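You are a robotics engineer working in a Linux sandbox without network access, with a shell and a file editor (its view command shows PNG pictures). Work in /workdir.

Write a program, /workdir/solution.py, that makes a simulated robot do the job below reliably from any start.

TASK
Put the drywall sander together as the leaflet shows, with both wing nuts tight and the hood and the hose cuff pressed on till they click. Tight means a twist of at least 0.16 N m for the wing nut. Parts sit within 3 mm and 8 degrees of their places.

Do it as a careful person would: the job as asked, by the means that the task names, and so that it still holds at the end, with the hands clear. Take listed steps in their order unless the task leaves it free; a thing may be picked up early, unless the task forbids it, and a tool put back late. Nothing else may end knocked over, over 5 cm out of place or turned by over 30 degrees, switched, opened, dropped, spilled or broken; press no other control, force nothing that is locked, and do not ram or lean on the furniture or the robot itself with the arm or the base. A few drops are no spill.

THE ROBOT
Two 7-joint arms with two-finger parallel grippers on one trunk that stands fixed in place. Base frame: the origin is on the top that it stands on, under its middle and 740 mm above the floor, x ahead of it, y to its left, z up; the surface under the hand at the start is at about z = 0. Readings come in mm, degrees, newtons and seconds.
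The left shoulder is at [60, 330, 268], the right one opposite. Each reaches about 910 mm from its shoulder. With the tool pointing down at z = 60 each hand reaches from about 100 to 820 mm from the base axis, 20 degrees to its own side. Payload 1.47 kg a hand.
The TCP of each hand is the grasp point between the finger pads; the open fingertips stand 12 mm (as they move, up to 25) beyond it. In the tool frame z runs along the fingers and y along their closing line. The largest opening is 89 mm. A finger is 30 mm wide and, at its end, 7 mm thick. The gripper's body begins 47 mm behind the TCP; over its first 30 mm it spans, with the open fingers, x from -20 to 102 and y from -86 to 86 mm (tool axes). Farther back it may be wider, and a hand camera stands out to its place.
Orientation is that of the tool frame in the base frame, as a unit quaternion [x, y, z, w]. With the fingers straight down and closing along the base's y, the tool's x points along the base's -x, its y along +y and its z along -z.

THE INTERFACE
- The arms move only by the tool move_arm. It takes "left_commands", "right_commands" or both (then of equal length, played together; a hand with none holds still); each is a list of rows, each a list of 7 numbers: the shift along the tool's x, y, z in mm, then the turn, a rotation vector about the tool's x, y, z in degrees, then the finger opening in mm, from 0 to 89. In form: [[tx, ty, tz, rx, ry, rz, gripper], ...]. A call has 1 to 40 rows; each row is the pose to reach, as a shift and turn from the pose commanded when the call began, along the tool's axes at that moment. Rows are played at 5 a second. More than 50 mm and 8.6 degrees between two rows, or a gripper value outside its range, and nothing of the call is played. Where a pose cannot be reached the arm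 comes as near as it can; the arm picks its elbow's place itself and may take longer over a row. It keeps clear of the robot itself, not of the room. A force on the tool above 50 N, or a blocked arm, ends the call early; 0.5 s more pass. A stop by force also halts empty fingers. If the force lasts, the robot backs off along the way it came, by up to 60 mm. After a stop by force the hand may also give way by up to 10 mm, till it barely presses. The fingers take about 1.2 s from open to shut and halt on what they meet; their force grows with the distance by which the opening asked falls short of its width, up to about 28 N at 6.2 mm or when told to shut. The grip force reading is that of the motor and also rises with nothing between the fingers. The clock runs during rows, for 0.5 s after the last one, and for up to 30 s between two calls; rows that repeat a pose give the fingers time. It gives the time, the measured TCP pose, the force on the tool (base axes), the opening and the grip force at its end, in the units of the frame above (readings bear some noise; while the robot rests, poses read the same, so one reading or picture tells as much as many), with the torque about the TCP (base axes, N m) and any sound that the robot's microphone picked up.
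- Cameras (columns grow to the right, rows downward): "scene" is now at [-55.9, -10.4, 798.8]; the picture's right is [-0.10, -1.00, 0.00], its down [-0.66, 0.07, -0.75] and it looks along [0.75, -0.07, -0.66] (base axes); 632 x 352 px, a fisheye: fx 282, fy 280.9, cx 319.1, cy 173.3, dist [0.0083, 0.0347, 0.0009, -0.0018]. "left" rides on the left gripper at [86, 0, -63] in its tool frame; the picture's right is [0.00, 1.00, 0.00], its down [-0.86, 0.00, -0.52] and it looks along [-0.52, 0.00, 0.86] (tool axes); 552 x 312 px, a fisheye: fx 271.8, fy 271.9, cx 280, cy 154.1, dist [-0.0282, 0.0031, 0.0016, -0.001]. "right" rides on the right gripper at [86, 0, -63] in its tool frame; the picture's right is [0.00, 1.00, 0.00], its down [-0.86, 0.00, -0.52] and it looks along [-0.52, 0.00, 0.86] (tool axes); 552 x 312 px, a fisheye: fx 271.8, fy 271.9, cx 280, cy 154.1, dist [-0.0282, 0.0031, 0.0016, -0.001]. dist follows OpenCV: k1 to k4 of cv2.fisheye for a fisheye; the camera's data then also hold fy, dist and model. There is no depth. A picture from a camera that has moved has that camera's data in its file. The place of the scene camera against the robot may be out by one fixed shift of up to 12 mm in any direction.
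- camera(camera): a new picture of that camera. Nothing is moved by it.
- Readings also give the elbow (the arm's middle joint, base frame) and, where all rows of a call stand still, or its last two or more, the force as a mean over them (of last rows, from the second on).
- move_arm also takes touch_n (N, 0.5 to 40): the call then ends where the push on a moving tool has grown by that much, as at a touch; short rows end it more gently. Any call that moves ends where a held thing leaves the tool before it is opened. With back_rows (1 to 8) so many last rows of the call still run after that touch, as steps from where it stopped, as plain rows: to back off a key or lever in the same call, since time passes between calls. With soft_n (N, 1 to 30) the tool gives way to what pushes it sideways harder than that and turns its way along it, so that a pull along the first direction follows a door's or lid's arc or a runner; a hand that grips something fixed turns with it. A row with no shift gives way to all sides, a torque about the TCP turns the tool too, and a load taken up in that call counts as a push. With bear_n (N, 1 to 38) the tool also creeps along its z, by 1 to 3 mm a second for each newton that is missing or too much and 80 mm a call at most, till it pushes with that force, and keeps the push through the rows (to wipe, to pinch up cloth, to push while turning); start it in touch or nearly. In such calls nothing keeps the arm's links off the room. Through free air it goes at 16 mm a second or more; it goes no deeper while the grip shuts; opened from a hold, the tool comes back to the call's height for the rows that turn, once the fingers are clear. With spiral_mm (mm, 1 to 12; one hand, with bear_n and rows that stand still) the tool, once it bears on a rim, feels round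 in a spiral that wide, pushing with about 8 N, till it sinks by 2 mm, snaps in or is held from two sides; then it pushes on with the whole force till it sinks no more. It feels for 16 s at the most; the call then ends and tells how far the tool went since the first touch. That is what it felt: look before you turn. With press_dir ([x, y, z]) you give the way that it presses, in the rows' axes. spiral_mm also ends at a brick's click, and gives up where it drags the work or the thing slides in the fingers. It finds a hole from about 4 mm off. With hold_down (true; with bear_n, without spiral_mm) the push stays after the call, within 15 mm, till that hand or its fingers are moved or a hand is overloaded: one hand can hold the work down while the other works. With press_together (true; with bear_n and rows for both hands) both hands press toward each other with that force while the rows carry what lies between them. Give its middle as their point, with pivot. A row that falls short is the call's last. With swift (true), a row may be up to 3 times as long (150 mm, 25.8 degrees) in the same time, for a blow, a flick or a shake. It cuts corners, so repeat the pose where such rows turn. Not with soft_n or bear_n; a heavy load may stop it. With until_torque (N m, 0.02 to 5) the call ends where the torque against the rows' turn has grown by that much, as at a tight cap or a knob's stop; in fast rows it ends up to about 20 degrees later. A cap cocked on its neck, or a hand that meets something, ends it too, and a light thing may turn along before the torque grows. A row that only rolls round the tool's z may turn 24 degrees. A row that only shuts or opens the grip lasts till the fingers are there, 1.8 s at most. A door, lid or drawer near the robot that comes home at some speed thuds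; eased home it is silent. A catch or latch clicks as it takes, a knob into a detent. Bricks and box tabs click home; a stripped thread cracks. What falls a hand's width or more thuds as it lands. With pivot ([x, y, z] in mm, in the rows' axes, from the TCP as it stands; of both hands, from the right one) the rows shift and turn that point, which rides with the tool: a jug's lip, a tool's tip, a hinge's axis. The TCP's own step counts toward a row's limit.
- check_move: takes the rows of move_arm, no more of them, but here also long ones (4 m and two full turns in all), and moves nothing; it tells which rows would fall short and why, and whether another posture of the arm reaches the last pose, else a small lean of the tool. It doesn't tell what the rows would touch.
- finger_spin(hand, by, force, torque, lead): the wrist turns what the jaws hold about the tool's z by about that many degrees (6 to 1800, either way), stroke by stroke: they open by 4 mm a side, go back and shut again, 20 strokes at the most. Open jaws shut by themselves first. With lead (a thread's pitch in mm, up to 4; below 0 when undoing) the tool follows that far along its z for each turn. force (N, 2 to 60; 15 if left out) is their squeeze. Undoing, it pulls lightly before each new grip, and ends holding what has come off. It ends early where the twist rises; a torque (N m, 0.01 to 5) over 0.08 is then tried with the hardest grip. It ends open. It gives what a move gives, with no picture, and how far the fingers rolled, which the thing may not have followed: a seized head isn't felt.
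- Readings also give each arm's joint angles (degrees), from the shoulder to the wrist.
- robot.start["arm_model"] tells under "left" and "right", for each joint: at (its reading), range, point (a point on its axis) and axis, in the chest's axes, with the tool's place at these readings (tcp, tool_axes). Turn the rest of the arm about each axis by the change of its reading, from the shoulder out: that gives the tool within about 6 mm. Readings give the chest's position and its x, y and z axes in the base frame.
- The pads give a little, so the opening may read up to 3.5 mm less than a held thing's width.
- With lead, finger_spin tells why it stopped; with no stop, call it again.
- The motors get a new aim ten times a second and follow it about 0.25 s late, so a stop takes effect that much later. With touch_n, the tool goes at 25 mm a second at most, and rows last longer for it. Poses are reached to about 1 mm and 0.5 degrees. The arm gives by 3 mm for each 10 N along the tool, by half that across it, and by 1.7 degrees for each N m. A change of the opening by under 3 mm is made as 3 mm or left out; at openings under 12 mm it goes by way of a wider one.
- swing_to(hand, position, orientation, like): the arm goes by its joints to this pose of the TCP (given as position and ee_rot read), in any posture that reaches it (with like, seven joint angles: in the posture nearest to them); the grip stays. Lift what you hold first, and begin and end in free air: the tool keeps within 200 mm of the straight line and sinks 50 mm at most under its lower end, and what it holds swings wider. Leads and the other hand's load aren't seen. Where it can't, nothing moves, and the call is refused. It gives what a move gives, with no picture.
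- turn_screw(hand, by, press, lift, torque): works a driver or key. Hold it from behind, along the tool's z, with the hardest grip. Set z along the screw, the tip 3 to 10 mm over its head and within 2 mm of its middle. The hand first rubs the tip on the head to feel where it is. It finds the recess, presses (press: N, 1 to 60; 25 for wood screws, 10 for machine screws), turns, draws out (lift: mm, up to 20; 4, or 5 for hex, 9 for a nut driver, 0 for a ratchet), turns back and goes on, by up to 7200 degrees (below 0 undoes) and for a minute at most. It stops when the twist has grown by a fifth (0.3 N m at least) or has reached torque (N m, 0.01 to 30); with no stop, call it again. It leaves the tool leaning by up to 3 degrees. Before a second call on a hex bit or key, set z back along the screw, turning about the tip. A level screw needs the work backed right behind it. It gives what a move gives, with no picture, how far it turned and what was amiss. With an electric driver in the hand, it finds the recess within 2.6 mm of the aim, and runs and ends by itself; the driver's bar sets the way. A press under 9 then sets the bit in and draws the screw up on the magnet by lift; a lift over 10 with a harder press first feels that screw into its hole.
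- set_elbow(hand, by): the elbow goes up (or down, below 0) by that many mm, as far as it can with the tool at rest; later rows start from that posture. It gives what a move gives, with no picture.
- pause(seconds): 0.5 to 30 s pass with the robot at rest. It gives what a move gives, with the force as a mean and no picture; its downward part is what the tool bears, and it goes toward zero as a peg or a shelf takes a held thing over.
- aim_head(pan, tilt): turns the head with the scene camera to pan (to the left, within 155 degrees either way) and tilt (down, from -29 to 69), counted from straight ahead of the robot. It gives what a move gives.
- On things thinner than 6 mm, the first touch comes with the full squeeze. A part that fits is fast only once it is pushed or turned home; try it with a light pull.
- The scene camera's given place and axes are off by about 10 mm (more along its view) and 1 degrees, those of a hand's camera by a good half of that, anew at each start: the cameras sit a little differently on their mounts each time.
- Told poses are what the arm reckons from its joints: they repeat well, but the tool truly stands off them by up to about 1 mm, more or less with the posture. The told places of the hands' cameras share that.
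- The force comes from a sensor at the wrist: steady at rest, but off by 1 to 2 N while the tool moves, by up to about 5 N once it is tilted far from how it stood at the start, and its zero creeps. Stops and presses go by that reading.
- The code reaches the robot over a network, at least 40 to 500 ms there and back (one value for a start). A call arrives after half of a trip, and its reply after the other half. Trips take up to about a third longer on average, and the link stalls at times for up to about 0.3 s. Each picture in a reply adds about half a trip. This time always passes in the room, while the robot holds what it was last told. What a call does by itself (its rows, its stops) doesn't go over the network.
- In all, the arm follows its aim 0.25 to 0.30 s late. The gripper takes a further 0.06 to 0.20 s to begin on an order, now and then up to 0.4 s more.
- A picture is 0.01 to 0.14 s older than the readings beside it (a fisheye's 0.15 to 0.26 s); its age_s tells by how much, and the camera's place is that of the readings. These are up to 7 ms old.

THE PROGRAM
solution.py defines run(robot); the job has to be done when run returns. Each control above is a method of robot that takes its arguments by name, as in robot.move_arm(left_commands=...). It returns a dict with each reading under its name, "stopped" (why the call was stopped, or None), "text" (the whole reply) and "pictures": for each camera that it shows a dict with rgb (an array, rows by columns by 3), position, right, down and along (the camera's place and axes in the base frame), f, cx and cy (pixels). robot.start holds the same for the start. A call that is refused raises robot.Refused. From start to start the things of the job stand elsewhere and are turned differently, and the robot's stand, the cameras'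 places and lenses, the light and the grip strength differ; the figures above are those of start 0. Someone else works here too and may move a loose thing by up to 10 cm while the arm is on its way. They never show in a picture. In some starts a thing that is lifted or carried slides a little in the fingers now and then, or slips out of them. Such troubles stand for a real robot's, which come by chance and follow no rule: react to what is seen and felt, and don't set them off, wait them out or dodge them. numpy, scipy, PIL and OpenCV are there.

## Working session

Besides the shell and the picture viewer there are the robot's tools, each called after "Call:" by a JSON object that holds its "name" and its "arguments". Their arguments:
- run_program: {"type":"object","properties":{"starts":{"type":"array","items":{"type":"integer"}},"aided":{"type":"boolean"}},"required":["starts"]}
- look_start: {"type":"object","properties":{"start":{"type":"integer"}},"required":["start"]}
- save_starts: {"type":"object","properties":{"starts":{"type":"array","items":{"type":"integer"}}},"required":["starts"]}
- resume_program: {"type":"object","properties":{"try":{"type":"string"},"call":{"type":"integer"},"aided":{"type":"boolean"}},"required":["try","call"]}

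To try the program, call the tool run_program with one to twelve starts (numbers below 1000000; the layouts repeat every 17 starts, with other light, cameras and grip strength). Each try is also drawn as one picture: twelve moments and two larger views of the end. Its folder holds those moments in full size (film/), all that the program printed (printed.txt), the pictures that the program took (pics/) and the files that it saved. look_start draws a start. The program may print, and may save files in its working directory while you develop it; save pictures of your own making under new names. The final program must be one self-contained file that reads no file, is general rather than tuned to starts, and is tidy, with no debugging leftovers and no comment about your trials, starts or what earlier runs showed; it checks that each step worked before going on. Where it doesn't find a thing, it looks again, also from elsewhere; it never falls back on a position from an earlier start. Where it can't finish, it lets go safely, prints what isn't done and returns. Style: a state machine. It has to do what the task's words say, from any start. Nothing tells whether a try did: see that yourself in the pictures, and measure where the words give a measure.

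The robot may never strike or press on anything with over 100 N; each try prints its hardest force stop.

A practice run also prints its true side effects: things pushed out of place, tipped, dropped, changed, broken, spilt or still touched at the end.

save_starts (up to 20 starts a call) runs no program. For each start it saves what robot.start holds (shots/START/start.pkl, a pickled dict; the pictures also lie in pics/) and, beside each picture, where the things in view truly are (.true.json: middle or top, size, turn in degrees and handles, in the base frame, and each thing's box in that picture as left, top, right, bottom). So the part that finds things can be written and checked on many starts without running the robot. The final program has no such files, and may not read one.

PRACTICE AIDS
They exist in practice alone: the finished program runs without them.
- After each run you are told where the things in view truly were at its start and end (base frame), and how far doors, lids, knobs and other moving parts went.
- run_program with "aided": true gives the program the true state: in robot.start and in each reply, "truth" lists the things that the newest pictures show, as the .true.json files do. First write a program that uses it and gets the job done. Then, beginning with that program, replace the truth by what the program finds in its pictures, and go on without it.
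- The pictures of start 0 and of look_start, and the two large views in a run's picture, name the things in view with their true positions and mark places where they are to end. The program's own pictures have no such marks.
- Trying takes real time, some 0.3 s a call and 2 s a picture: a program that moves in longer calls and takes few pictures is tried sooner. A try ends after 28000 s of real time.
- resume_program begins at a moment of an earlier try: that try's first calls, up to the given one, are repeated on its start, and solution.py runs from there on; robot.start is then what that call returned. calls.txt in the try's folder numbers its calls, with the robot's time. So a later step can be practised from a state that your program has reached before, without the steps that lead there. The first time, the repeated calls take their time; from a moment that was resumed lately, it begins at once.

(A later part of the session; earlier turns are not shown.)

```bash
cd /workdir; cat src/25_vision.py
```

```text
# ---------------------------------------------------------------- seeing

def ramp(value, zero, one):
    return np.clip((value - zero) / (one - zero), 0, 1).astype(np.float32)


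def sample(image, pixels):
    pixels = np.asarray(pixels, np.float32)
    return cv2.remap(image, pixels[..., 0], pixels[..., 1], cv2.INTER_LINEAR, borderValue=0)


def soften(image, sigma):
    small = cv2.resize(image, None, fx=1 / 8, fy=1 / 8, interpolation=cv2.INTER_AREA)
    return cv2.resize(cv2.GaussianBlur(small, (0, 0), sigma / 8), image.shape[::-1])


def filled(mask):
    """A mask without its holes."""
    solid = np.zeros(mask.shape, np.uint8)
    rims, _ = cv2.findContours((mask > 0.5).astype(np.uint8), cv2.RETR_EXTERNAL, cv2.CHAIN_APPROX_SIMPLE)
    cv2.drawContours(solid, [rim for rim in rims if cv2.contourArea(rim) < 0.15 * mask.size], -1, 1, -1)
    return np.maximum(mask, cv2.erode(solid, np.ones((3, 3))))


class Picture:
    """A hand camera's picture, with its geometry and its colour masks."""

    def __init__(self, data, arm):
        self.data, self.arm = data, arm
        self.tool, self.opening = arm.tool, arm.width
        axes = np.array([data["right"], data["down"], data["along"]], float).T
        self.told = inverse(self.tool) @ pose(Rotation.from_matrix(axes).as_matrix(), data["position"])
        self.rgb = np.asarray(data["rgb"], np.float32)
        self.size = self.rgb.shape[1::-1]
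        self.lit = cv2.erode((cv2.blur(self.rgb.max(2), (5, 5)) > 6).astype(np.uint8), np.ones((7, 7)))
        self.masks = self.colour_masks()

    def colour_masks(self):
        """Soft masks, judged against the tan of the table so that a colour cast drops out."""
        red, green, blue = np.moveaxis(np.log(cv2.GaussianBlur(self.rgb, (0, 0), 0.7) + 6), 2, 0)
        warmth, redness = red - blue, red - green
        tan = (warmth > 0.25) & (warmth < 0.9) & (redness > 0.1 * warmth) & (redness < 0.6 * warmth) & (green > 4)
        if tan.sum() < 500:
            tan = self.lit > 0
        warmth, redness = warmth - np.median(warmth[tan]), redness - np.median(redness[tan])
        light = green - np.median(green[tan])
        table = ((np.abs(warmth) < 0.12) & (np.abs(redness) < 0.12) & (self.lit > 0)).astype(np.float32)
        self.light = light - soften(light * table, 40) / (soften(table, 40) + 0.02)
        masks = {"blue": ramp(warmth, -0.8, -1.3), "red": filled(ramp(redness, 0.3, 0.7))}
        plain = (1 - ramp(warmth, -0.8, -1.1)) * (1 - masks["red"]) * self.lit
        black = ramp(self.light, -0.35, -0.6) * ramp(self.light + 2.5 * warmth, -0.7, -1.1)
        masks["black"] = filled(black * plain)
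        masks["untanned"] = ramp(warmth, -0.13, -0.31)
        masks["grey"] = masks["untanned"] * plain
        masks["white"] = masks["grey"] * ramp(self.light, -0.45, -0.2)
        masks["slats"] = filled(cv2.morphologyEx(masks["white"], cv2.MORPH_CLOSE, np.ones((3, 3))))
        masks["hood"] = np.maximum(ramp(warmth, -0.7, -1.1), black)
        masks["paper"] = (masks["untanned"] + masks["white"]) / 2
        masks["steel"] = masks["grey"] * ramp(warmth, -0.31, -0.41)
        wood = np.clip(cv2.GaussianBlur(redness, (0, 0), 0.8), -0.03, 0.1)
        ridges = cv2.morphologyEx(wood, cv2.MORPH_TOPHAT, np.ones((11, 11)))
        masks["rim"] = ramp(ridges, 0.015, 0.06) * (1 - masks["red"])
        grooves = cv2.morphologyEx(self.light, cv2.MORPH_BLACKHAT, np.ones((9, 9)))
        masks["rim face"] = cv2.GaussianBlur(ramp(grooves, 0, 0.8) * masks["rim"], (0, 0), 1.2)
        return masks

    def camera(self, mount=None):
        mount = self.arm.mount if mount is None else mount
        return self.tool @ pose(mount[:3, :3] @ self.told[:3, :3], self.told[:3, 3] + mount[:3, 3])

    @property
    def eye(self):
        return self.camera()[:3, 3]

    def project(self, points, mount=None):
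        x, y, z = np.moveaxis(apply(inverse(self.camera(mount)), points), -1, 0)
        off = np.hypot(x, y) + 1e-9
        angle = np.minimum(np.arctan2(off, z), 1.5)
        bent = angle * np.polyval([*self.data["dist"][::-1], 1], angle ** 2) / off
        return np.stack([self.data["cx"] + self.data["f"] * bent * x, self.data["cy"] + self.data["fy"] * bent * y], -1)

    def open_view(self, hidden=()):
        """Where the picture is not covered by the fingers or by the things named."""
        view = self.lit.copy()
        covers = [(self.tool, solid) for solid in finger_solids(self.opening)]
        for place, solid in covers + [(thing.place, solid) for thing in hidden for solid in thing.shape.solids]:
            corners = apply(place, solid.corners)
            if apply(inverse(self.camera()), corners)[:, 2].max() > 20:
                pixels = self.project(np.vstack([corners, (corners + np.roll(corners, 1, 0)) / 2]))
                cv2.fillConvexPoly(view, cv2.convexHull(pixels.round().astype(np.int32)), 0)
        margin = 5 if self.arm.calibrated else 25
        return cv2.erode(view, np.ones((margin, margin))).astype(np.float32)

    def shows(self, point, margin=20):
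        pixel = self.project(point)
        return np.all(pixel > margin) and np.all(pixel < np.array(self.size) - margin)


class Chart:
    """A level plane as a raster, onto which pictures and outlines are cast."""

    def __init__(self, middle, half, scale, yaw=0.0):
        self.frame, self.scale = shift(*middle) @ spin(z=yaw), scale
        self.reach = np.ceil(np.array(half, float) * scale).astype(int)
        self.shape = tuple(2 * self.reach[::-1] + 1)

    def points(self, cells):
        flat = (np.asarray(cells, float) - self.reach) / self.scale
        return apply(self.frame, np.concatenate([flat, np.zeros(flat.shape[:-1] + (1,))], -1))

    def cells(self, points, eye=None):
        """Where points fall on the chart, straight down or as seen from an eye."""
        local = apply(inverse(self.frame), points)
        if eye is not None:
            eye = apply(inverse(self.frame), eye)
            local = eye + (local - eye) * eye[2] / np.maximum(eye[2] - local[..., 2:], 0.1 * eye[2])
        return local[..., :2] * self.scale + self.reach

    def grid(self):
        return self.points(np.moveaxis(np.indices(self.shape)[::-1], 0, -1))

    def pixels(self, picture):
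        return picture.project(self.grid()).astype(np.float32)

    def shadow(self, solids, place, eye=None):
        image = np.zeros(self.shape, np.uint8)
        for solid in solids:
            hull = cv2.convexHull((self.cells(apply(place, solid.corners), eye) * 16).astype(np.int32))
            cv2.fillConvexPoly(image, hull, 1, shift=4)
        return image


def contour(solids, place, picture, spacing):
    """Points on a shape's outline as a picture sees it (in the shape's frame), with outward normals."""
    eye = picture.eye
    corners = [apply(place, solid.corners) for solid in solids]
    along = np.vstack(corners).mean(0) - eye
    along /= np.linalg.norm(along)
    right = np.cross(picture.camera()[:3, 1], along)
    axes = np.array([right, np.cross(along, right)]) / np.linalg.norm(right)

    def flat(points):
        return (points - eye) @ axes.T / np.maximum((points - eye) @ along, 1)[:, None]

    rims = [points[cv2.convexHull(flat(points).astype(np.float32), returnPoints=False)[:, 0]] for points in corners]
    found, ahead = [], []
    for rim in rims:
        loop = np.vstack([rim, rim[:1]])
        run = np.r_[0, np.cumsum(np.linalg.norm(np.diff(flat(loop), axis=0), axis=1))]
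        marks = np.arange(0.3, run[-1] * np.linalg.norm(rim.mean(0) - eye) / spacing)
        marks *= spacing / np.linalg.norm(rim.mean(0) - eye)
        here, next_ = (np.stack([np.interp(marks + d, run, loop[:, k]) for k in range(3)], 1) for d in (0, 1e-4))
        keep = np.ones(len(here), bool)
        for other in rims:
            if other is not rim:
                a = flat(other)
                edge = np.roll(a, -1, 0) - a
                offset = flat(here)[:, None] - a
                side = (edge[:, 0] * offset[..., 1] - edge[:, 1] * offset[..., 0]) / np.linalg.norm(edge, axis=1)
                keep &= side.min(1) < -0.003
        found.append(here[keep])
        ahead.append(next_[keep])
    found, ahead = np.vstack(found), np.vstack(ahead)
    tangent = picture.project(ahead) - picture.project(found)
    tangent /= np.linalg.norm(tangent, axis=1, keepdims=True) + 1e-12
    return apply(inverse(place), found), np.c_[tangent[:, 1], -tangent[:, 0]]


def edge_search(picture, mask, view, pixels, normals, reach):
    """How far along each normal a thing ends, how clean that edge is (0 to 1), and whether it is in view."""
    def profile(image, steps):
        return sample(image, pixels[:, None] + steps[..., None] * normals[:, None])

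    steps = np.arange(-reach - 3, reach + 3.1, 0.5)
    total = np.c_[np.zeros(len(pixels)), np.cumsum(profile(picture.masks[mask], steps), 1)]
    drop = (2 * total[:, 6:-6] - total[:, :-12] - total[:, 12:]) / 6
    places = steps[5:-6] + 0.25
    offset = places[(drop - 0.25 * (places / reach) ** 2).argmax(1)]
    across = np.arange(-2.5, 2.6, 0.5)
    for _ in range(2):
        colours = profile(picture.rgb, offset[:, None] + across)
        inside, outside = colours[:, :2].mean(1, keepdims=True), colours[:, -2:].mean(1, keepdims=True)
        contrast = np.sum((inside - outside) ** 2, -1)
        share = np.sum((colours - outside) * (inside - outside), -1) / (contrast + 1)
        offset = offset + np.clip(np.sum(np.clip(share[:, 1:-1], 0, 1) - 0.5, 1) / 2, -1, 1)
    ends = offset[:, None] + (-2.5, 2.5)
    inner, outer = profile(picture.masks[mask], ends).T
    visible = profile(view, ends).min(1) > 0.99
    return offset, np.clip(inner - outer, 0, 1) * ramp(contrast[:, 0], 30, 150) * visible, visible


class Sighting:
    """A pose fitted to pictures; `match` is the share of the outline that lies on clean edges."""

    def __init__(self, place, match):
        self.place, self.match = place, match


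def refine(shape, place, looks, spread, reaches=(7, 4, 2.5, 2.5), mask=None):
    """Fits a shape's outline to (picture, open view) pairs.

    spread: how far the pose may stray, as x, y, z and three turns in the shape's own axes.
    """
    start = place
    spacing = max(shape.radius / 25, 1.2)

    def posed(x):
        return shift(*x[:3]) @ start @ about(shape.middle, spin(*x[3:6]))

    x, match = np.zeros(6 + len(looks)), 0.0
    weights = 1 / np.r_[spread, np.full(len(looks), 0.3)]
    for reach in reaches:
        edges, good, seen = [], 0, 0
        for index, (picture, view) in enumerate(looks):
            points, normals = contour(shape.solids, posed(x), picture, spacing)
            pixels = picture.project(apply(posed(x), points))
            offset, clean, visible = edge_search(picture, mask or shape.mask, view, pixels, normals, reach)
            edges.append((picture, points, normals, pixels + offset[:, None] * normals, clean * (clean > 0.3)))
            good += np.sum((clean > 0.4) & (np.abs(offset) < 1.2))
            seen += max(visible.sum(), 0.4 * len(points))
        match = good / max(seen, 1)

        def misfit(x):
            place = posed(x)
            return np.concatenate([
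                (np.sum((target - picture.project(apply(place, points))) * normals, 1) + x[6 + index]) * clean
                for index, (picture, points, normals, target, clean) in enumerate(edges)])

        for _ in range(3):
            error = misfit(x)
            slope = np.array([misfit(x + 0.01 * unit) - error for unit in np.eye(len(x))]).T / 0.01
            trust = 0.3 / (1 + (error / (0.3 * reach)) ** 2)
            x -= np.linalg.solve(slope.T @ (trust[:, None] * slope) + np.diag(weights ** 2),
                                 slope.T @ (trust * error) + weights ** 2 * x)
    return Sighting(posed(x), match)


def search(shape, near, reach, ground, looks):
    """Tries a shape in each way of resting and at each yaw round a point; the likeliest poses first."""
    scale = min(40 / shape.radius, 1.6)
    size = 1.5 * shape.radius + 0.6 * shape.corners[:, 2].max() + 8
    middle = (near[0], near[1], ground)
    small, large = Chart(middle, (size, size), scale), Chart(middle, (size + reach, size + reach), scale)
    votes = []
    for picture, view in looks:
        pixels = large.pixels(picture)
        votes.append(sample((2 * picture.masks[shape.mask] - 1) * view, pixels))
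    band = np.ones((9, 9), np.uint8)
    found = []
    for rest, yaws in shape.rests:
        tried = []
        for yaw in yaws:
            place = shape.resting(spin(z=yaw) @ rest, near, ground)
            score = 0
            for (picture, _), vote in zip(looks, votes):
                inside = small.shadow(shape.solids, place, picture.eye)
                template = (2.0 * inside - cv2.dilate(inside, band)).astype(np.float32)
                score = score + cv2.matchTemplate(vote, template, cv2.TM_CCORR) / max(np.abs(template).sum(), 1)
            _, best, _, cell = cv2.minMaxLoc(score)
            tried.append((best, shift(*(np.array(cell) - large.reach + small.reach) / scale) @ place))
        scores = np.array([score for score, _ in tried])
        found += [tried[i] for i in np.flatnonzero(scores >= np.maximum(np.roll(scores, 1), np.roll(scores, -1)))]
    found.sort(key=lambda item: -item[0])
    return [place for score, place in found[:4] if score >= found[0][0] - 0.15 * len(looks)]


def leeway(shape, place, height=0.3, tilt=0.5):
    """The spread for a shape that rests on level ground; a wing nut on its side may also rock."""
    if shape is NUT and place[2, 2] < 0.7:
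        tilt += 8
    return [20, 20, height, *(15 * np.abs(place[2, :3]) + tilt)]


def locate(shape, near, reach, ground, looks, guess=None):
    """The best sighting of a shape round a point: resting on the ground, or else propped on something."""
    places = ([] if guess is None else [guess]) + search(shape, near, reach, ground, looks)
    best = max((refine(shape, place, looks, leeway(shape, place)) for place in places), key=lambda s: s.match)
    if best.match < 0.8 and len(looks) > 1 and shape is not PLATE:
        for place in [best.place] + places[:2]:
            propped = refine(shape, place, looks, leeway(shape, place, 5, 12), reaches=(10, 7, 4, 2.5, 2.5))
            if propped.match > best.match + 0.12:
                best = propped
    return best


def best_looks(pictures, point, radius, hidden, count=2):
    """The pictures that show a place most steeply and most freely, with their open views."""
    disc = point + radius * np.array([(x, y, 0) for x in (-0.7, 0, 0.7) for y in (-0.7, 0, 0.7)])

    def worth(picture):
        sight = picture.eye - point
        return sample(picture.open_view(), picture.project(disc)[None]).mean() ** 2 * sight[2] / (sight @ sight) ** 1.5

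    return [(picture, picture.open_view(hidden)) for picture in sorted(pictures, key=worth, reverse=True)[:count]]


def rim_line(inset, count):
    """Points round a board, so far in from its edge."""
    x, y = np.array(BOARD_HALF) - inset
    corners = np.array([(x, y, 0), (-x, y, 0), (-x, -y, 0), (x, -y, 0)])
    return np.vstack([np.linspace(a, b, count + 2)[1:-1] for a, b in zip(corners, np.roll(corners, -1, 0))])


def climb(score, place):
    """The level pose near a given one that scores highest, and its score."""
    def posed(x):
        return shift(*x[:2]) @ place @ spin(z=x[2] / 2)

    simplex = np.vstack([np.zeros(3), 2 * np.eye(3)])
    fit = minimize(lambda x: -score(posed(x)), np.zeros(3), method="Nelder-Mead",
                   options={"initial_simplex": simplex, "xatol": 0.05})
    return posed(fit.x), -fit.fun


def refine_board(place, pictures):
    """A board's pose from the dark upright faces of its rim."""
    outward = np.repeat([(0, 1, 0), (-1, 0, 0), (0, -1, 0), (1, 0, 0)], 30, 0)
    points = np.vstack([rim_line(0, 30), rim_line(RIM_WIDTH, 30)]) + (BOARD_FLOOR + BOARD_RIM) / 2 * UP
    facing = []
    for picture in pictures:
        sight = apply(inverse(place), picture.eye) - points
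        front = np.sum(sight * np.vstack([outward, -outward]), 1) / np.linalg.norm(sight, axis=1)
        facing.append(ramp(front, 0.05, 0.3) * sample(picture.open_view(), picture.project(apply(place, points))[None])[0])

    def score(trial):
        return sum(sample(picture.masks["rim face"], picture.project(apply(trial, points))[None])[0] @ weights
                   for picture, weights in zip(pictures, facing)) - 0.02 * np.sum((trial - place)[:2, 3] ** 2)

    return climb(score, place)[0]


class Mosaic(Chart):
    """The table from straight above, pieced together from pictures."""

    def __init__(self, pictures):
        eyes = np.array([picture.eye[:2] for picture in pictures])
        super().__init__((*(eyes.min(0) + eyes.max(0)) / 2, 10), np.ptp(eyes, axis=0) / 2 + 260, 0.6)
        self.pictures, self.maps = pictures, [self.pixels(picture) for picture in pictures]
        sights = (picture.eye - self.grid() for picture in pictures)
        self.weights = [((sight[..., 2] / np.linalg.norm(sight, axis=-1)) ** 12).astype(np.float32) for sight in sights]

    def blend(self, mask, hidden):
        total, weight = 0, 2e-3
        for picture, pixels, steep in zip(self.pictures, self.maps, self.weights):
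            share = steep * sample(picture.open_view(hidden), pixels)
            total, weight = total + share * sample(picture.masks[mask], pixels), weight + share
        return total / weight

    def blobs(self, shape, hidden):
        """Middles and half lengths of the patches that have a shape's colour and about its size."""
        patches = (self.blend("steel" if shape in (NUT, PLATE) else shape.mask, hidden) > 0.45).astype(np.uint8)
        for thing in hidden:
            patches[cv2.dilate(self.shadow(thing.shape.solids, thing.place), np.ones((5, 5))) > 0] = 0
        _, _, stats, centres = cv2.connectedComponentsWithStats(patches)
        share = stats[:, cv2.CC_STAT_AREA] / self.scale ** 2 / (4 * shape.half[0] * shape.half[1])
        return [(self.points(centres[i]), stats[i, 2:4].max() / self.scale / 2)
                for i in np.argsort(np.abs(np.log(share))) if i and 0.2 < share[i] < 6]

    def find(self, shape, room, hidden):
        """Sightings of a shape among what is not yet accounted for, the likeliest first."""
        found = []
        for near, size in self.blobs(shape, hidden)[:5]:
            looks = best_looks(self.pictures, near, shape.radius, hidden)
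            ground = 0 if shape is PLATE else room.ground(near)
            found.append(locate(shape, near, 15 + np.clip(size - shape.half.min(), 0, 90), ground, looks))
            if found[-1].match > 0.7:
                break
        return sorted((sighting for sighting in found if sighting.match > 0.25), key=lambda s: -s.match)

    def overlay(self, image, stencil, yaws):
        """Lays weighted points (x, y, weight) over an image where they sum highest: the pose and that sum."""
        points = stencil * (1, 1, 0)
        small = Chart((0, 0, 0), (np.linalg.norm(points, axis=1).max() + 2,) * 2, self.scale)
        image = cv2.GaussianBlur(image, (0, 0), 1.2)
        padded = cv2.copyMakeBorder(image, *[small.reach[0]] * 4, cv2.BORDER_CONSTANT)
        tried = []
        for yaw in yaws:
            template = np.zeros(small.shape, np.float32)
            cells = small.cells(apply(spin(z=yaw), points)).round().astype(int)
            np.add.at(template, (cells[:, 1], cells[:, 0]), stencil[:, 2])
            _, score, _, cell = cv2.minMaxLoc(cv2.matchTemplate(padded, template, cv2.TM_CCORR))
            tried.append((score, shift(*self.points(cell)[:2]) @ spin(z=yaw)))
        return climb(lambda place: sample(image, self.cells(apply(place, points))[None])[0] @ stencil[:, 2],
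                     max(tried, key=lambda item: item[0])[1])

    def find_leaflet(self, hidden):
        """The leaflet by its foot: paper behind a straight edge, bare table before it and beside it."""
        def patch(xs, ys, weight):
            return [(x, y, weight / len(xs) / len(ys)) for x in xs for y in ys]

        along, beyond = range(-204, 205, 6), [side * y for side in both(1) for y in (218, 224, 236, 250)]
        stencil = (patch((3, 7), along, 0.5) + patch((15, 30, 50, 80), along, 0.5)
                   + patch((-3, -7, -15), along, -0.8) + patch((-4, 4, 12), beyond, -0.4))
        foot, score = self.overlay(self.blend("paper", hidden), np.array(stencil), range(-30, 31, 3))
        return foot @ spin(y=LEAFLET_LEAN) if score > 0.5 else None

    def find_board(self, hidden):
        """A board by the reddish line of its rim."""
        stencil = np.vstack([rim_line(inset, 60) + weight / 240 * UP for inset, weight in ((3, 1), (-9, -0.5), (15, -0.5))])
        place, score = self.overlay(self.blend("rim", hidden), stencil, range(0, 180, 3))
        if score < 0.15:
            return None
        return refine_board(place, [picture for picture, _ in best_looks(self.pictures, place[:3, 3], 150, (), 4)])


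def find_holes(picture, plate):
    """Pixels of the plate's ten dark holes, as (hole index, pixel) pairs."""
    chart = Chart(apply(plate, (0, 0, PLATE_TOP)), (90, 42), 3.0, heading(plate[:3, 0]))
    pixels = chart.pixels(picture)
    light, view = sample(picture.light, pixels), sample(picture.open_view(), pixels)
    radius = np.hypot(*np.mgrid[-24:25, -24:25]) / chart.scale
    disc, rim = radius < 4, (radius > 6) & (radius < 7.5)
    darkness = cv2.filter2D(light, -1, rim / rim.sum() - disc / disc.sum()) * (cv2.erode(view, np.ones((41, 41))) > 0.99)
    expected = chart.cells(apply(plate, PLATE_HOLES)).round().astype(int)
    loose = cv2.dilate(darkness, np.ones((13, 13)))
    x, y = (np.arange(-36, 37),) * 2
    total = sum(loose[np.ix_(v + y, u + x)] for u, v in expected)
    offset = np.array(cv2.minMaxLoc(cv2.GaussianBlur(total, (0, 0), 3))[3]) - 36
    holes = []
    for index, (u, v) in enumerate(expected + offset):
        _, best, _, cell = cv2.minMaxLoc(darkness[v - 14:v + 15, u - 14:u + 15])
        u, v = np.array(cell) + (u - 14, v - 14)
        patch = np.exp(light[v - 24:v + 25, u - 24:u + 25])
        if best > 0.3 and patch.shape == disc.shape:
            inside, outside = np.median(patch[disc]), np.median(patch[rim])
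            weight = ramp(patch, 0.7 * outside + 0.3 * inside, 0.3 * outside + 0.7 * inside) * (radius < 7)
            if abs(weight.sum() / chart.scale ** 2 / (np.pi * 25) - 1) < 0.25 and weight[rim].mean() < 0.1:
                moments = cv2.moments(weight)
                centre = np.array([moments["m10"], moments["m01"]]) / moments["m00"] + (u - 24, v - 24)
                holes.append((index, picture.project(chart.points(centre))))
    return holes


def fit_holes(pictures, plate, calibrate=False):
    """The plate's pose from its holes, and with `calibrate` the camera's place on the hand too."""
    seen = [(picture, holes) for picture in pictures for holes in [find_holes(picture, plate)] if len(holes) >= 5]
    if len(seen) < (3 if calibrate else 1):
        return None

    def unpack(x):
        mount = shift(*x[3:6]) @ spin(*x[6:9]) if calibrate else None
        return shift(*x[:2]) @ plate @ spin(z=x[2]), mount

    def misfit(x):
        place, mount = unpack(x)
        errors = [picture.project(apply(place, PLATE_HOLES[[i for i, _ in holes]]), mount) - [p for _, p in holes]
                  for picture, holes in seen]
        return np.r_[np.concatenate(errors).ravel(), x[3:6] / 12, x[6:9] / 1.0]

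    fit = least_squares(misfit, np.zeros(9 if calibrate else 3), loss="soft_l1", f_scale=0.7)
    return *unpack(fit.x), np.sqrt(np.mean(fit.fun ** 2))
```

```bash
cd /workdir; cat src/40_grasps.py src/50_eyes.py
```

```text
# ---------------------------------------------------------------- grasps

MOST_LEAN = 56.0


def pinch(*contacts, closing):
    return np.array(contacts, float), np.array(closing, float)


def all_round(radius, z):
    return [pinch(*apply(spin(z=a), [(-radius, 0, z), (radius, 0, z)]), closing=spin(z=a)[:3, 0])
            for a in range(0, 180, 15)]


def wing_tips(up):
    """The level pinch across a nut's wing tips, given the way that is up in the nut's frame."""
    roll = np.clip(wrap(heading(up), 180), -25, 25) if abs(up[2]) < 0.7 else 0
    edge = -1.5 * np.sign(roll)
    return pinch((-edge, -19, 16), (edge, 19, 16), closing=spin(z=roll)[:3, 1])


class Handling:
    """How a shape may be taken: to fit it (from above, so deep), to turn it, and how far aslant it may be let go."""

    def __init__(self, fitting, depths, turning, slant):
        self.fitting, self.depths, self.turning, self.slant = fitting, depths, turning, slant


HANDLING = {
    BAR: Handling([pinch((-13, 0, 10), (13, 0, 10), closing=(1, 0, 0))], (7.5, 6, 4.5, 3),
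                  [pinch((-13, y, z), (13, y, z), closing=(1, 0, 0)) for y in (0, -25, 25) for z in (1, 9)]
                  + [pinch((x, y, 0), (x, y, 10), closing=(0, 0, 1)) for x in both(9) for y in (0, -25, 25)], 50),
    NUT: Handling([wing_tips(UP)], (10, 8),
                  [pinch((0, 0, 0), (0, -11, 21), (0, 11, 21), closing=(0, 0, 1)),
                   pinch((-7.5, 0, 10), (7.5, 0, 10), closing=(1, 0, 0))], 24),
    GRID: Handling([pinch((0, -4, 21), (0, 4, 21), closing=(0, 1, 0))], (14, 12),
                   [pinch((x, -4, 18), (x, 4, 18), closing=(0, 1, 0)) for x in (0, -15, 15)]
                   + [pinch((x, -23, z), (x, 23, z), closing=(0, 1, 0)) for x in (0, -40, 40) for z in (1, 5)], 40),
    HOOD: Handling([pinch((-5, -14, 70), (-5, 14, 70), closing=(0, 1, 0))], (12,),
                   [pinch((x, -14, 70), (x, 14, 70), closing=(0, 1, 0)) for x in (-10, -35)]
                   + [pinch((44, 0, z), (76, 0, z), closing=(1, 0, 0)) for z in (46, 54, 62)], 22),
    RING: Handling(all_round(21.5, 18), (13, 10, 7),
                   all_round(21.5, 13) + all_round(21.5, 5), 40),
    CUFF: Handling(all_round(18, 48), (12,), all_round(18, 46) + all_round(20, 14), 18),
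}


class Grasp:
    """An arm's hold on a part: the tool's pose in the part's frame, the width, and the opening before."""

    def __init__(self, arm, tool, width, opening):
        self.arm, self.tool, self.width, self.opening = arm, tool, width, opening


def hand_balls(tools, opening):
    return placed_balls(tools, np.vstack([finger_balls(opening), HAND_BALLS]))


def lean_angles(directions):
    """How far each direction is from straight up."""
    return np.degrees(np.arccos(np.clip(directions[..., 2], -1, 1)))


class Planner:
    """Chooses how a part is taken and where it goes."""

    def __init__(self, cell):
        self.room, self.arms = cell.room, cell.arms

    def options(self, place, pinch, approaches, offsets, strain):
        """Grasps by one pinch that an arm reaches, as (merit, margin, arm's number, tool pose) arrays."""
        contacts, closing = pinch
        span = contacts @ closing
        tip = tip_length(np.ptp(span))
        middle = contacts.mean(0) + closing * ((span.min() + span.max()) / 2 - span.mean())
        first = -UP if abs(closing[2]) < 0.5 else np.array([1.0, 0, 0])
        turns = Rotation.from_rotvec(np.outer(approaches, closing), degrees=True).as_matrix()
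        frames = np.concatenate([turns @ np.array([np.cross(y, first), y, first]).T for y in (closing, -closing)])
        lean, later = lean_angles(-frames[:, :, 2] @ place[:3, :3].T), strain(-frames[:, :, 2])
        keep = np.maximum(lean, later) <= MOST_LEAN
        cost = 0.004 * (lean ** 2 + later ** 2)[keep] + 8 * abs(place[2, :3] @ closing)
        frames = frames[keep]
        steps = np.array([(across, 0, tip - depth) for across, depth in offsets])
        tools = np.tile(np.eye(4), (len(frames), len(steps), 1, 1))
        tools[..., :3, :3] = frames[:, None]
        tools[..., :3, 3] = middle - steps @ frames.transpose(0, 2, 1)
        sunk = np.maximum(0.3 - self.room.headroom(placed_balls(place @ tools, finger_ends(np.ptp(span)))), 0)
        tools[..., :3, 3] += sunk[..., None] * place[2, :3]
        touch = (contacts - tools[..., None, :3, 3]) @ tools[..., :3, :3]
        margin = np.minimum(PAD_HALF_WIDTH - np.abs(touch[..., 0]), tip - touch[..., 2]).min(-1)
        comfort = np.array([arm.reaches(place @ tools[:, 0]) for arm in self.arms]).T
        merit = (1.2 * np.minimum(margin, 7) + 0.4 * margin - cost[:, None])[..., None] + 4 * comfort[:, None]
        attitude, offset, arm = np.nonzero(((margin > 1.4) & (sunk < 2))[..., None] & (comfort > 0.1)[:, None])
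        return merit[attitude, offset, arm], arm, tools[attitude, offset]

    def grasps(self, part, place, pinches, approaches, offsets, strain=lambda hands: np.zeros(len(hands))):
        """The grasps for which there is room, the best first; strain tells the hand's lean at setting down."""
        body = Thing(part.shape, place)
        waiting = []
        for pinch_ in pinches:
            if abs(place[2, :3] @ pinch_[1]) < 0.45:
                width = float(np.ptp(pinch_[0] @ pinch_[1]))
                merit, arms, tools = self.options(place, pinch_, approaches, offsets, strain)
                waiting += zip(merit, arms, tools, itertools.repeat(width))
        waiting.sort(key=lambda item: -item[0])
        ready = []
        while waiting or ready:
            if waiting and (not ready or ready[-1][0] < waiting[0][0] + 6):
                batch, waiting = waiting[:200], waiting[200:]
                for width in {item[3] for item in batch}:
                    merit, arms, tools, _ = zip(*[item for item in batch if item[3] == width])
                    room, opening = self.room_to_close(part, body, place @ np.array(tools), width)
                    ready += [(merit[i] + 1.5 * min(room[i], 4), Grasp(self.arms[arms[i]], tools[i], width, opening[i]))
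                              for i in np.flatnonzero(room > 0.8)]
                ready.sort(key=lambda item: item[0])
            else:
                grasp = ready.pop()[1]
                tool = place @ grasp.tool
                if self.free_above(part, body, tool, grasp.opening) and grasp.arm.can_descend(tool):
                    yield grasp

    def room_to_close(self, part, body, tools, width):
        """The room for fingers that close on a part, and the opening that gives the most."""
        shut = hand_balls(tools, width)
        room = np.where(self.room.headroom(shut) > 0.2, self.room.elbowroom(shut, [part]), -1)
        openings = np.minimum(width + np.array([16, 11, 7]), WIDE_OPEN)
        rooms = np.full((len(openings), len(tools)), -1.0)
        for row, opening in zip(rooms, openings):
            todo = (room > 0.8) & (rooms.max(0) < 4)
            balls = hand_balls(tools[todo], opening)
            row[todo] = np.minimum(self.room.elbowroom(balls, [part]), body.distance(balls))
        return np.minimum(room, rooms.max(0)), openings[rooms.argmax(0)]

    def free_above(self, part, body, tool, opening):
        balls = hand_balls([shift(z=z) @ tool for z in (3, 7, 12, 20, 30, HOVER)], opening)
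        return min(self.room.elbowroom(balls, [part]).min(), body.distance(balls).min()) > 0.8

    def fitting(self, part, place, seats):
        """A grasp with which the part can go straight to one of its seats, and those seats."""
        handling = HANDLING[part.shape]
        if lean_angles(place[:3, 2]) > 25:
            return None
        offsets = itertools.product((0,), handling.depths)
        for grasp in itertools.islice(self.grasps(part, place, handling.fitting, [0], list(offsets)), 40):
            usable = self.usable_seats(part, grasp, seats)
            if usable:
                return grasp, usable
        return None

    def usable_seats(self, part, grasp, seats):
        """The seats at which the arm has room with this grasp, the most comfortable first."""
        sweep = [spin(z=-angle) for angle in range(0, 181, 30)] if part.shape is NUT else [spin()]
        tools = np.array([seat @ turn @ grasp.tool for seat in seats for turn in sweep])
        room = self.room.elbowroom(hand_balls(tools, grasp.width + 6), [part]).reshape(len(seats), -1).min(1)
        body = self.room.elbowroom(placed_balls(tools, HAND_BALLS), [part]).reshape(len(seats), -1).min(1)
        comfort = grasp.arm.reaches(tools).reshape(len(seats), -1).min(1) * (room > -1) * np.clip(body / 25, 0, 1)
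        return [seats[i] for i in np.argsort(-comfort) if comfort[i] > 0.2]

    def spots(self, part):
        """Places on the boards, the roomiest first."""
        cells = [(x, y, BOARD_FLOOR) for x in range(-75, 76, 25) for y in range(-75, 76, 25)]
        points = np.vstack([apply(board.place, cells) for board in self.room.all(BOARD)])
        room = self.room.elbowroom(np.c_[points + 3 * UP, np.full(len(points), 35)][:, None], [part])
        merit = room - 0.04 * np.linalg.norm(points - part.middle, axis=1)
        chosen = []
        for point in points[np.argsort(-merit)]:
            if all(np.linalg.norm(point - other) > 45 for other in chosen):
                chosen.append(point)
        return chosen[:16]

    def put_downs(self, part, grasp, up, spots):
        """Poses for the part on a free spot, with its direction `up` upwards, the best first."""
        attitude = spin(*-lean_of(up))
        flat = part.shape.resting(attitude, (0, 0), 0) @ grasp.tool
        balls = hand_balls([flat], grasp.width)[0]
        if (balls[:, 2] - balls[:, 3]).min() < -1:
            return []
        places = np.array([part.shape.resting(spin(z=yaw) @ attitude, spot, spot[2])
                           for spot in spots for yaw in range(0, 360, 20)])
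        tools = places @ grasp.tool
        around = self.room.elbowroom(placed_balls(places, part.shape.balls), [part])
        hand = self.room.elbowroom(hand_balls(tools, grasp.width + 16), [part])
        merit = np.minimum(around, 35) / 35 + np.minimum(hand, 20) / 20 - np.repeat(np.arange(len(spots)), 18) / 30
        roomy = np.flatnonzero((around > 10) & (hand > 5))
        comfort = grasp.arm.reaches(tools[roomy])
        best = [roomy[i] for i in np.argsort(-merit[roomy] - comfort) if comfort[i] > 0.25][:14]
        return [places[i] for i in best if grasp.arm.can_descend(tools[i])]

    def staging(self, part, seats):
        """A grasp and put-downs that bring a part nearer to being fitted: upright, else laid over, else moved."""
        handling, spots = HANDLING[part.shape], self.spots(part)
        offsets = list(itertools.product(range(-12, 13, 2), np.arange(2, 13, 1.5)))
        now = part.place[2, :3]
        pinches = handling.turning + ([wing_tips(now)] if part.shape is NUT else [])
        for slant in (handling.slant, 100, None):
            if slant == 100 and lean_angles(now) < 135:
                continue

            def strain(hands):
                if slant is None:
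                    return np.degrees(np.arccos(np.clip(hands @ now, -1, 1)))
                return np.maximum(lean_angles(hands) - slant, 0)

            tried = 0
            for grasp in self.grasps(part, part.place, pinches, np.arange(0, 360, 7.5), offsets, strain):
                hand = -grasp.tool[:3, 2]
                tilt = slant and np.clip(lean_angles(hand) - 30, 0, slant)
                up = now if slant is None else spin(*lean_of(hand) * tilt / max(lean_angles(hand), 1))[:3, 2]
                places = self.put_downs(part, grasp, up, spots)
                tried += 1 if places else 0.1
                if slant == handling.slant:
                    places = list(itertools.islice(
                        (P for P in places[:12] if self.fitting(part, settled(part.shape, P), seats)), 3))
                if places:
                    return grasp, places[:6]
                if tried > 6:
                    break
        return None


def settled(shape, place):
    """Where a part that is let go a little aslant comes to stand."""
    foot = apply(place, shape.corners)[:, 2].min()
    return shape.resting(pose((spin(*-lean_of(place[:3, 2])) @ place)[:3, :3]), apply(place, shape.middle), foot)
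# ---------------------------------------------------------------- looking round

SURVEY_VIEWS = ((260, 50), (400, 140), (400, 420), (260, 490), (260, 270))
CLEAR_MATCH = 0.42


def view_pose(at, yaw, elevation, distance):
    """The tool pose whose camera looks at a point from this elevation and distance."""
    tool = tool_pose((0, 0, 0), yaw, 59 - elevation)
    camera = tool @ CAMERA_ON_TOOL
    return shift(*(np.asarray(at) - distance * camera[:3, 2] - camera[:3, 3])) @ tool


class Eyes:
    """Takes pictures with the hands' cameras and keeps the room up to date."""

    def __init__(self, cell):
        self.cell, self.room, self.plate = cell, cell.room, cell.room.all(PLATE)[0]

    def look(self, arm, at, yaws, elevations, distances):
        """A picture from the first of these views that the arm can reach."""
        arm.other.park()
        arm.travel_to_any([view_pose(at, yaw, elevation, distance)
                           for distance in distances for elevation in elevations for yaw in yaws], rest=1)
        return arm.picture()

    def hiding(self, but=None):
        """The known things, whose image must not be taken for another's."""
        return [thing for thing in self.room.things
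                if thing.place is not None and thing is not but and thing.shape not in (BOARD, RIM)]

    def sweep(self, scatter):
        """Pictures of the whole table from above; scatter varies the points of view."""
        pictures = []
        for arm in self.cell.arms[::-1]:
            arm.grip(WIDE_OPEN)
            for x, y in SURVEY_VIEWS:
                at = np.r_[(x, arm.side * y) + self.cell.dice.uniform(-scatter, scatter, 2), 0]
                with contextlib.suppress(Blocked):
                    pictures.append(self.look(arm, at, (0, 20, -20, 45, -45, 180), [90], [400]))
        if not pictures:
            raise Setback("no view of the table")
        return pictures

    def survey(self, scatter=0):
        """Finds the leaflet and the plate, calibrates the cameras on the plate, then finds the rest."""
        pictures = self.sweep(scatter)
        mosaic = Mosaic(pictures)
        if not self.room.all(LEAFLET):
            place = mosaic.find_leaflet(self.hiding())
            if place is None:
                raise Setback("the leaflet was not found")
            self.room.things.append(Thing(LEAFLET, place))
        self.find_plate(mosaic)
        for arm in self.cell.arms:
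            if not arm.calibrated:
                self.calibrate(arm, [picture for picture in pictures if picture.arm is arm])
        mosaic = Mosaic(pictures)
        self.room.things = [thing for thing in self.room.things if thing.shape not in (BOARD, RIM)]
        for _ in range(2):
            place = mosaic.find_board(self.hiding() + self.room.all(BOARD))
            if place is not None:
                self.room.things += [Thing(BOARD, place), Thing(RIM, place)]
        for part in self.room.loose():
            part.place = None
        self.find_missing(mosaic)

    def find_plate(self, mosaic):
        built = [self.plate, *self.room.fitted()]
        found = mosaic.find(PLATE, self.room, [thing for thing in self.hiding() if thing.shape not in PARTS + (PLATE,)])
        if found:
            place, before = found[0].place, self.plate.place
            flipped = before is not None and place[:3, 0] @ before[:3, 0] < 0
            self.room.move_plate(place @ spin(z=180 * flipped))
        elif len(built) == 1:
            raise Setback("the plate was not found")

    def find_missing(self, mosaic):
        for part in self.room.loose():
            if part.place is None:
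                found = mosaic.find(part.shape, self.room, self.hiding())
                part.place = found[0].place if found else None

    def calibrate(self, arm, pictures):
        """Works out how the camera sits on the hand, from the plate's holes seen from all round."""
        bearing = heading(self.plate.middle - arm.chain.shoulder)
        for turn, elevation, distance in ((60, 80, 240), (130, 62, 200), (230, 70, 215), (300, 58, 200)):
            yaws = bearing + turn + np.array([0, 15, -15, 30, -30])
            with contextlib.suppress(Blocked):
                pictures.append(self.look(arm, self.plate.middle, yaws, [elevation], [distance, distance + 50]))
        for _ in range(2):
            fit = fit_holes(pictures, self.plate.place, calibrate=True)
            if fit is None or fit[2] > 1.5:
                arm.mount, arm.calibrated = np.eye(4), False
                raise Setback(f"the {arm.name} camera could not be calibrated")
            arm.mount, arm.calibrated = fit[1], True
            self.room.move_plate(fit[0])

    def close_pictures(self, arm, thing):
        """Two near pictures of a thing: from straight above, and aslant from another side."""
        distances = 130 + 0.8 * thing.shape.radius + thing.shape.half[2] + np.array([15, 75, 150])
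        turns = np.array(sorted(range(-180, 180, 30), key=abs))
        first = self.look(arm, thing.middle, tool_angles(arm.commanded)[1] + turns, (88, 75, 62), distances)
        turns = np.array([60, -60, 90, -90, 35, -35, 130, -130, 0])
        return [first, self.look(arm, thing.middle, tool_angles(arm.commanded)[1] + turns, (74, 60), distances)]

    def measure(self, arm, part):
        """Measures a loose part from near by; looks farther round if it is not where it was."""
        for _ in range(3):
            last = part.middle
            pictures = self.close_pictures(arm, part)
            looks = [(picture, picture.open_view(self.hiding(but=part))) for picture in pictures]
            sighting = locate(part.shape, last, 25, self.room.ground(last), looks, guess=part.place)
            if sighting.match > CLEAR_MATCH:
                part.place = self.room.grounded(part.shape, sighting.place)
                if np.linalg.norm(part.middle - last) < 30:
                    return self.review(arm, pictures, part)
            else:
                part.place = None
                self.seek(arm, last)
                if part.place is None:
                    break
        part.place = None
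        raise Setback(f"the {part.shape.name} is not where it was seen")

    def review(self, arm, pictures, part):
        """Makes sure that a part's neighbours still lie where they were seen."""
        gone = [other for other in self.room.loose() if other is not part and other.place is not None
                and np.linalg.norm(other.middle - part.middle) < 130 and self.is_gone(other, pictures)]
        if gone:
            for other in gone:
                other.place = None
            self.seek(arm, part.middle)

    def is_gone(self, thing, pictures):
        """Whether pictures show the place of a thing without the thing in it."""
        chart = Chart(thing.middle, (1.6 * thing.shape.radius,) * 2, min(40 / thing.shape.radius, 1.5))
        covered = seen = whole = 0
        for picture in pictures:
            pixels, inside = chart.pixels(picture), chart.shadow(thing.shape.solids, thing.place, picture.eye)
            view = inside * sample(picture.open_view(self.hiding(but=thing)), pixels)
            covered += np.sum(view * sample(picture.masks[thing.shape.mask], pixels))
            seen, whole = seen + view.sum(), max(whole, inside.sum())
        return seen > 0.4 * whole and covered < 0.6 * seen

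    def seek(self, arm, near):
        """Looks for the missing parts round a point."""
        pictures = []
        for offset in both(45):
            yaws = tool_angles(arm.commanded)[1] + np.array(sorted(range(-180, 180, 30), key=abs))
            with contextlib.suppress(Blocked):
                pictures.append(self.look(arm, (near[0] + offset, near[1], 0), yaws, (90, 75), (330, 400)))
        if pictures:
            self.find_missing(Mosaic(pictures))

    def measure_plate(self, arm):
        """Measures the plate from near by: by its holes, else by its outline, or by the hood once that is on."""
        for _ in range(2):
            hood = next((part for part in self.room.fitted() if part.shape is HOOD), None)
            base = hood or self.plate
            pictures = self.close_pictures(arm, base)
            covers = [part for part in self.room.fitted() if part.shape in (RING, CUFF)]
            covers += [thing for thing in self.hiding() if thing is not self.plate and thing.seat is None]
            looks = [(picture, picture.open_view(covers)) for picture in pictures]
            sighting = refine(base.shape, base.place, looks, leeway(base.shape, base.place), reaches=(14, 7, 4, 2.5, 2.5))
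            if sighting.match > 0.3:
                place = sighting.place @ inverse(hood.seat) if hood else sighting.place
                place = shift(*place[:2, 3]) @ spin(z=heading(place[:3, 0]))
                bare = all(part.shape in (BAR, NUT) for part in self.room.fitted())
                fit = fit_holes(pictures, place) if bare else None
                return self.room.move_plate(fit[0] if fit and fit[2] < 1.5 else place)
            self.survey(scatter=30)
        raise Setback("the plate could not be measured")
```

```bash
cd /workdir; cat dev/debug.py dev/y1.py dev/build.py dev/mock.py dev/vis.py; ls runs/037_start1 runs/037_start1/film; cat runs/037_start1/calls.txt
```

```text
import pickle,time
np.set_printoptions(precision=1,suppress=True,linewidth=200)
NAMES={'sander plate':PLATE,'clamp bar':BAR,'wing nut':NUT,'dust grid':GRID,'sander hood':HOOD,'suction ring':RING,'hose cuff':CUFF,'sander hood board':BOARD,'sander parts board':BOARD}
DBG=dict(pics=[],truth=[],log=[],state='')
def say(c,*a): print(f"[{c.reading['time_s']:.0f}s cpu{time.process_time():.0f} #{DBG.get('n',0)}]",*a)
class Spy:
    def __init__(s,r): s.r=r; s.Refused=r.Refused; s.start=r.start
    def __getattr__(s,n):
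        f=getattr(s.r,n)
        def g(**k):
            try: o=f(**k)
            except s.Refused as e: print('   REFUSED',n,e,np.round(k.get('like',[]))); raise
            DBG['n']=DBG.get('n',0)+1
            if n=='check_move' and 'fall short' in o['text']: print('   check:',o['text'][o['text'].find('('):][:150])
            if n=='swing_to': DBG['swings']=DBG.get('swings',0)+1
            if o.get('truth'): DBG['truth']=o['truth']
            if o.get('stopped') and 'as much as was asked' not in o['stopped']: print('   STOP',o['time_s'],o['stopped'][:200])
            for l in o['text'].splitlines():
                if l.startswith('heard'): print('   SOUND',o.get('time_s'),l)
            return o
        return g
_pic=Arm.picture
def picture(a):
    p=_pic(a); DBG['pics'].append(dict(p.data,tool=p.tool,width=p.opening,arm=a.name,mount=a.mount,truth=DBG['truth'],state=DBG['state'],time=a.cell.reading['time_s'],load=a.load and (a.load.part.shape.name,a.load.in_hand))); return p
Arm.picture=picture
_fin=Arm.finish
def finish(a,path,rest=0):
    pred=a.chain.follow(a.joints[None],path)[-1,0]; _fin(a,path,rest)
    if not np.abs(pred-a.joints).max()<12: print('   posture off',pred,a.joints)
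Arm.finish=finish
_trav=Arm.travel
def travel(a,goal,then=(),rest=0):
    try: return _trav(a,goal,then,rest)
    except Blocked as e: print('   blocked:',e,a.joints,goal[:3,3],*tool_angles(goal)); raise
Arm.travel=travel
def true_of(th):
    ts=[t for t in DBG['truth'] if NAMES.get(t['name']) is th.shape and 'centre' in t]
    if not ts or th.place is None: return ''
    t=min(ts,key=lambda t:np.linalg.norm(t['centre']-th.middle))
    return f"err {th.middle-t['centre']} true yaw {t['yaw']} tilt {t['tilt']}"
def desc(th): return f"{th.shape.name} "+('?' if th.place is None else f"{th.middle} yaw {heading(th.place[:3,0]):.1f} tilt {angle_between(th.place[:3,2],UP):.0f} {true_of(th)}")
_loc=locate
def locate(*a,**k):
    r=_loc(*a,**k); DBG['match']=round(float(r.match),2); return r
_meas=Eyes.measure
def measure(s,arm,part):
    _meas(s,arm,part); say(s.cell,'measured',arm.name[0],desc(part),'match',DBG['match'])
Eyes.measure=measure
_mp=Eyes.measure_plate
def measure_plate(s,arm):
    _mp(s,arm); say(s.cell,'plate',arm.name[0],desc(s.plate))
Eyes.measure_plate=measure_plate
_seek=Eyes.seek
def seek(s,arm,near):
    miss=[p for p in s.room.loose() if p.place is None]; _seek(s,arm,near); say(s.cell,'SEEK',near,[desc(p) for p in miss])
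Eyes.seek=seek
_cal=Eyes.calibrate
def calibrate(s,arm,pics):
    _cal(s,arm,pics); say(s.cell,'mount',arm.name,arm.mount[:3,3],turn_vector(arm.mount).round(2).tolist(),'rms %.2f'%fit_holes(pics,s.plate.place,True)[2],len(pics))
Eyes.calibrate=calibrate
def dump(c):
    pickle.dump(dict(pics=DBG['pics'],room=[(t.shape.name,t.place) for t in c.room.things],mounts={a.name:a.mount for a in c.arms},start={k:v for k,v in c.robot.start.items() if k!='pictures'}),open('data.pkl','wb'))
def run(robot):
    c=Cell(Spy(robot)); e=Eyes(c); bad=[]
    try:
        DBG['state']='survey'; e.survey(); say(c,'surveyed',[t.shape.name for t in c.room.things if t.place is None],len(c.room.all(BOARD)))
        for part in c.room.all(NUT)+[p for p in c.room.all(HOOD)+c.room.all(CUFF) if p.place is not None and (p.shape is CUFF or p.place[2,2]<.5)]:
            if part.place is None: continue
            DBG['state']=part.shape.name; arm=min(c.arms,key=lambda a:np.linalg.norm(a.chain.shoulder-part.middle))
            try: e.measure(arm,part)
            except Setback as s: print('SETBACK',s)
    finally: dump(c); print('swings',DBG.get('swings'))
import sys,glob
src=''.join(open(f).read() for f in sorted(glob.glob('/workdir/src/*.py')))
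open('/workdir/solution.py','w').write(src+''.join('\n\n'+open(f).read() for f in sys.argv[1:]))
import pickle,json,numpy as np,sys,copy
from scipy.spatial.transform import Rotation
def truth(i):
    out={}
    for c in('scene','left','right'):
        for t in json.load(open(f'/workdir/shots/{i}/pics/000_{c}.true.json'))['things']:
            if 'yaw' in t: out[(t['name'],tuple(t['centre']))]=t
    return list(out.values())
class Mock:
    class Refused(Exception): pass
    def __init__(s,S,i):
        s.S=S; s.start=pickle.load(open(f'/workdir/shots/{i}/start.pkl','rb')); s.start['truth']=truth(i); s.r=dict(s.start); s.rows=0
        s.ch={h:S.Chain(s.start['arm_model'][h],S.shift(0,0,268)) for h in('left','right')}
        for h in s.ch: s.set(h,np.array(s.start[h+'_joint angles']))
    def set(s,h,q):
        T=s.ch[h].forward(q[None])[0][0]; s.r=dict(s.r,stopped=None)
        s.r[h+'_joint angles']=list(q); s.r[h+'_position']=list(T[:3,3]); s.r[h+'_ee_rot']=list(Rotation.from_matrix(T[:3,:3]).as_quat())
    def move_arm(s,**k):
        S=s.S
        for h in s.ch:
            rows=k.get(h+'_commands')
            if rows:
                assert len(rows)<=40
                q=np.array(s.r[h+'_joint angles']); T=s.ch[h].forward(q[None])[0][0]
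                path=[T@S.shift(*r[:3])@S.spin(*r[3:6]) for r in rows]
                for A,B in zip([T]+path,path):
                    d,a=S.gap(A,B); assert d<=50 and a<=24,(d,a)
                Q=s.ch[h].follow(q[None],path); s.rows+=len(rows)+3
                assert not np.isnan(Q).any()
                s.set(h,Q[-1,0]); s.r[h+'_grip_width']=rows[-1][6]
        return s.r
    def swing_to(s,hand,position,orientation,like): s.set(hand,np.array(like)); return s.r
    def check_move(s,**k): return {'text':'every row is in reach'}
    def camera(s,camera): return dict(s.r,pictures={camera:{}})
if __name__=='__main__':
    sys.path.insert(0,'/workdir'); import solution as S,os
    os.chdir('/tmp')
    for i in map(int,sys.argv[1:]):
        m=Mock(S,i); print('==',i); S.run(m); print(m.rows/5,'s')
import numpy as np, cv2, pickle
def project(p,P):
    P=np.asarray(P,float); d=P-p['position']
    x=d@p['right'];y=d@p['down'];z=d@p['along']
    r=np.hypot(x,y)+1e-12; th=np.arctan2(r,z); k=p['dist']; t2=th*th
    td=th*(1+t2*(k[0]+t2*(k[1]+t2*(k[2]+t2*k[3]))))
    return np.stack([p['cx']+p['f']*td*x/r,p['cy']+p['fy']*td*y/r],-1)
def ray(p,uv):
    uv=np.asarray(uv,float); a=(uv[...,0]-p['cx'])/p['f']; b=(uv[...,1]-p['cy'])/p['fy']
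    td=np.hypot(a,b)+1e-12; th=td.copy(); k=p['dist']
    for _ in range(8):
        t2=th*th; th=td/(1+t2*(k[0]+t2*(k[1]+t2*(k[2]+t2*k[3]))))
    s=np.sin(th)/td
    return (a*s)[...,None]*p['right']+(b*s)[...,None]*p['down']+np.cos(th)[...,None]*p['along']
def plane(p,o,ex,ey,w,h,s):
    u,v=np.meshgrid((np.arange(int(w*s))+.5)/s-w/2,(np.arange(int(h*s))+.5)/s-h/2)
    uv=project(p,np.array(o)+u[...,None]*np.array(ex)+v[...,None]*np.array(ey)).astype(np.float32)
    return cv2.remap(p['rgb'][...,::-1].copy(),uv[...,0],uv[...,1],cv2.INTER_CUBIC)
def load(f): return pickle.load(open(f,'rb'))
def crop(p,c,half,out=400,name=None):
    """virtual pinhole view centred on point c, half-width in mm at c"""
    al=np.array(c,float)-p['position']; d=np.linalg.norm(al); al/=d
    ex=p['right']-al*(p['right']@al); ex/=np.linalg.norm(ex); ey=np.cross(al,ex)
    im=plane(p,c,-ex,-ey,2*half,2*half,out/(2*half)+1e-9)
    if name: cv2.putText(im,name,(3,14),0,.5,(0,255,255),1)
    return im
def sheet(ims,n,f='/workdir/pics/a.png'):
    h=max(i.shape[0] for i in ims); w=max(i.shape[1] for i in ims)
    ims=[cv2.copyMakeBorder(i,0,h-i.shape[0],0,w-i.shape[1],0) for i in ims]
    ims+= [np.zeros_like(ims[0])]*(-len(ims)%n)
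    cv2.imwrite(f,np.vstack([np.hstack(ims[i:i+n]) for i in range(0,len(ims),n)]))
runs/037_start1:
calls.txt
data.pkl
film
film.png
pics
printed.txt
solution.py

runs/037_start1/film:
00_0s.png
01_5s.png
02_13s.png
03_13s.png
04_19s.png
05_24s.png
06_33s.png
07_39s.png
08_48s.png
09_48s.png
10_54s.png
11_59s.png
1 0.1 s check_move
2 3.2 s move_arm
3 3.4 s check_move
4 5.0 s move_arm
5 5.1 s camera
6 5.4 s check_move
7 7.2 s move_arm
8 7.3 s camera
9 7.7 s check_move
10 13.4 s move_arm
11 18.2 s move_arm
12 18.3 s camera
13 18.6 s check_move
14 20.2 s move_arm
15 21.8 s swing_to
16 24.0 s swing_to
17 24.1 s check_move
18 25.9 s move_arm
19 26.1 s camera
20 27.2 s check_move
21 33.1 s move_arm
22 38.7 s move_arm
23 38.8 s camera
24 39.1 s check_move
25 43.4 s move_arm
26 43.6 s check_move
27 48.0 s move_arm
28 48.1 s camera
29 48.4 s check_move
30 49.3 s move_arm
31 50.5 s swing_to
32 51.9 s swing_to
33 52.1 s check_move
34 53.9 s move_arm
35 54.1 s camera
36 54.4 s check_move
37 58.8 s move_arm
```

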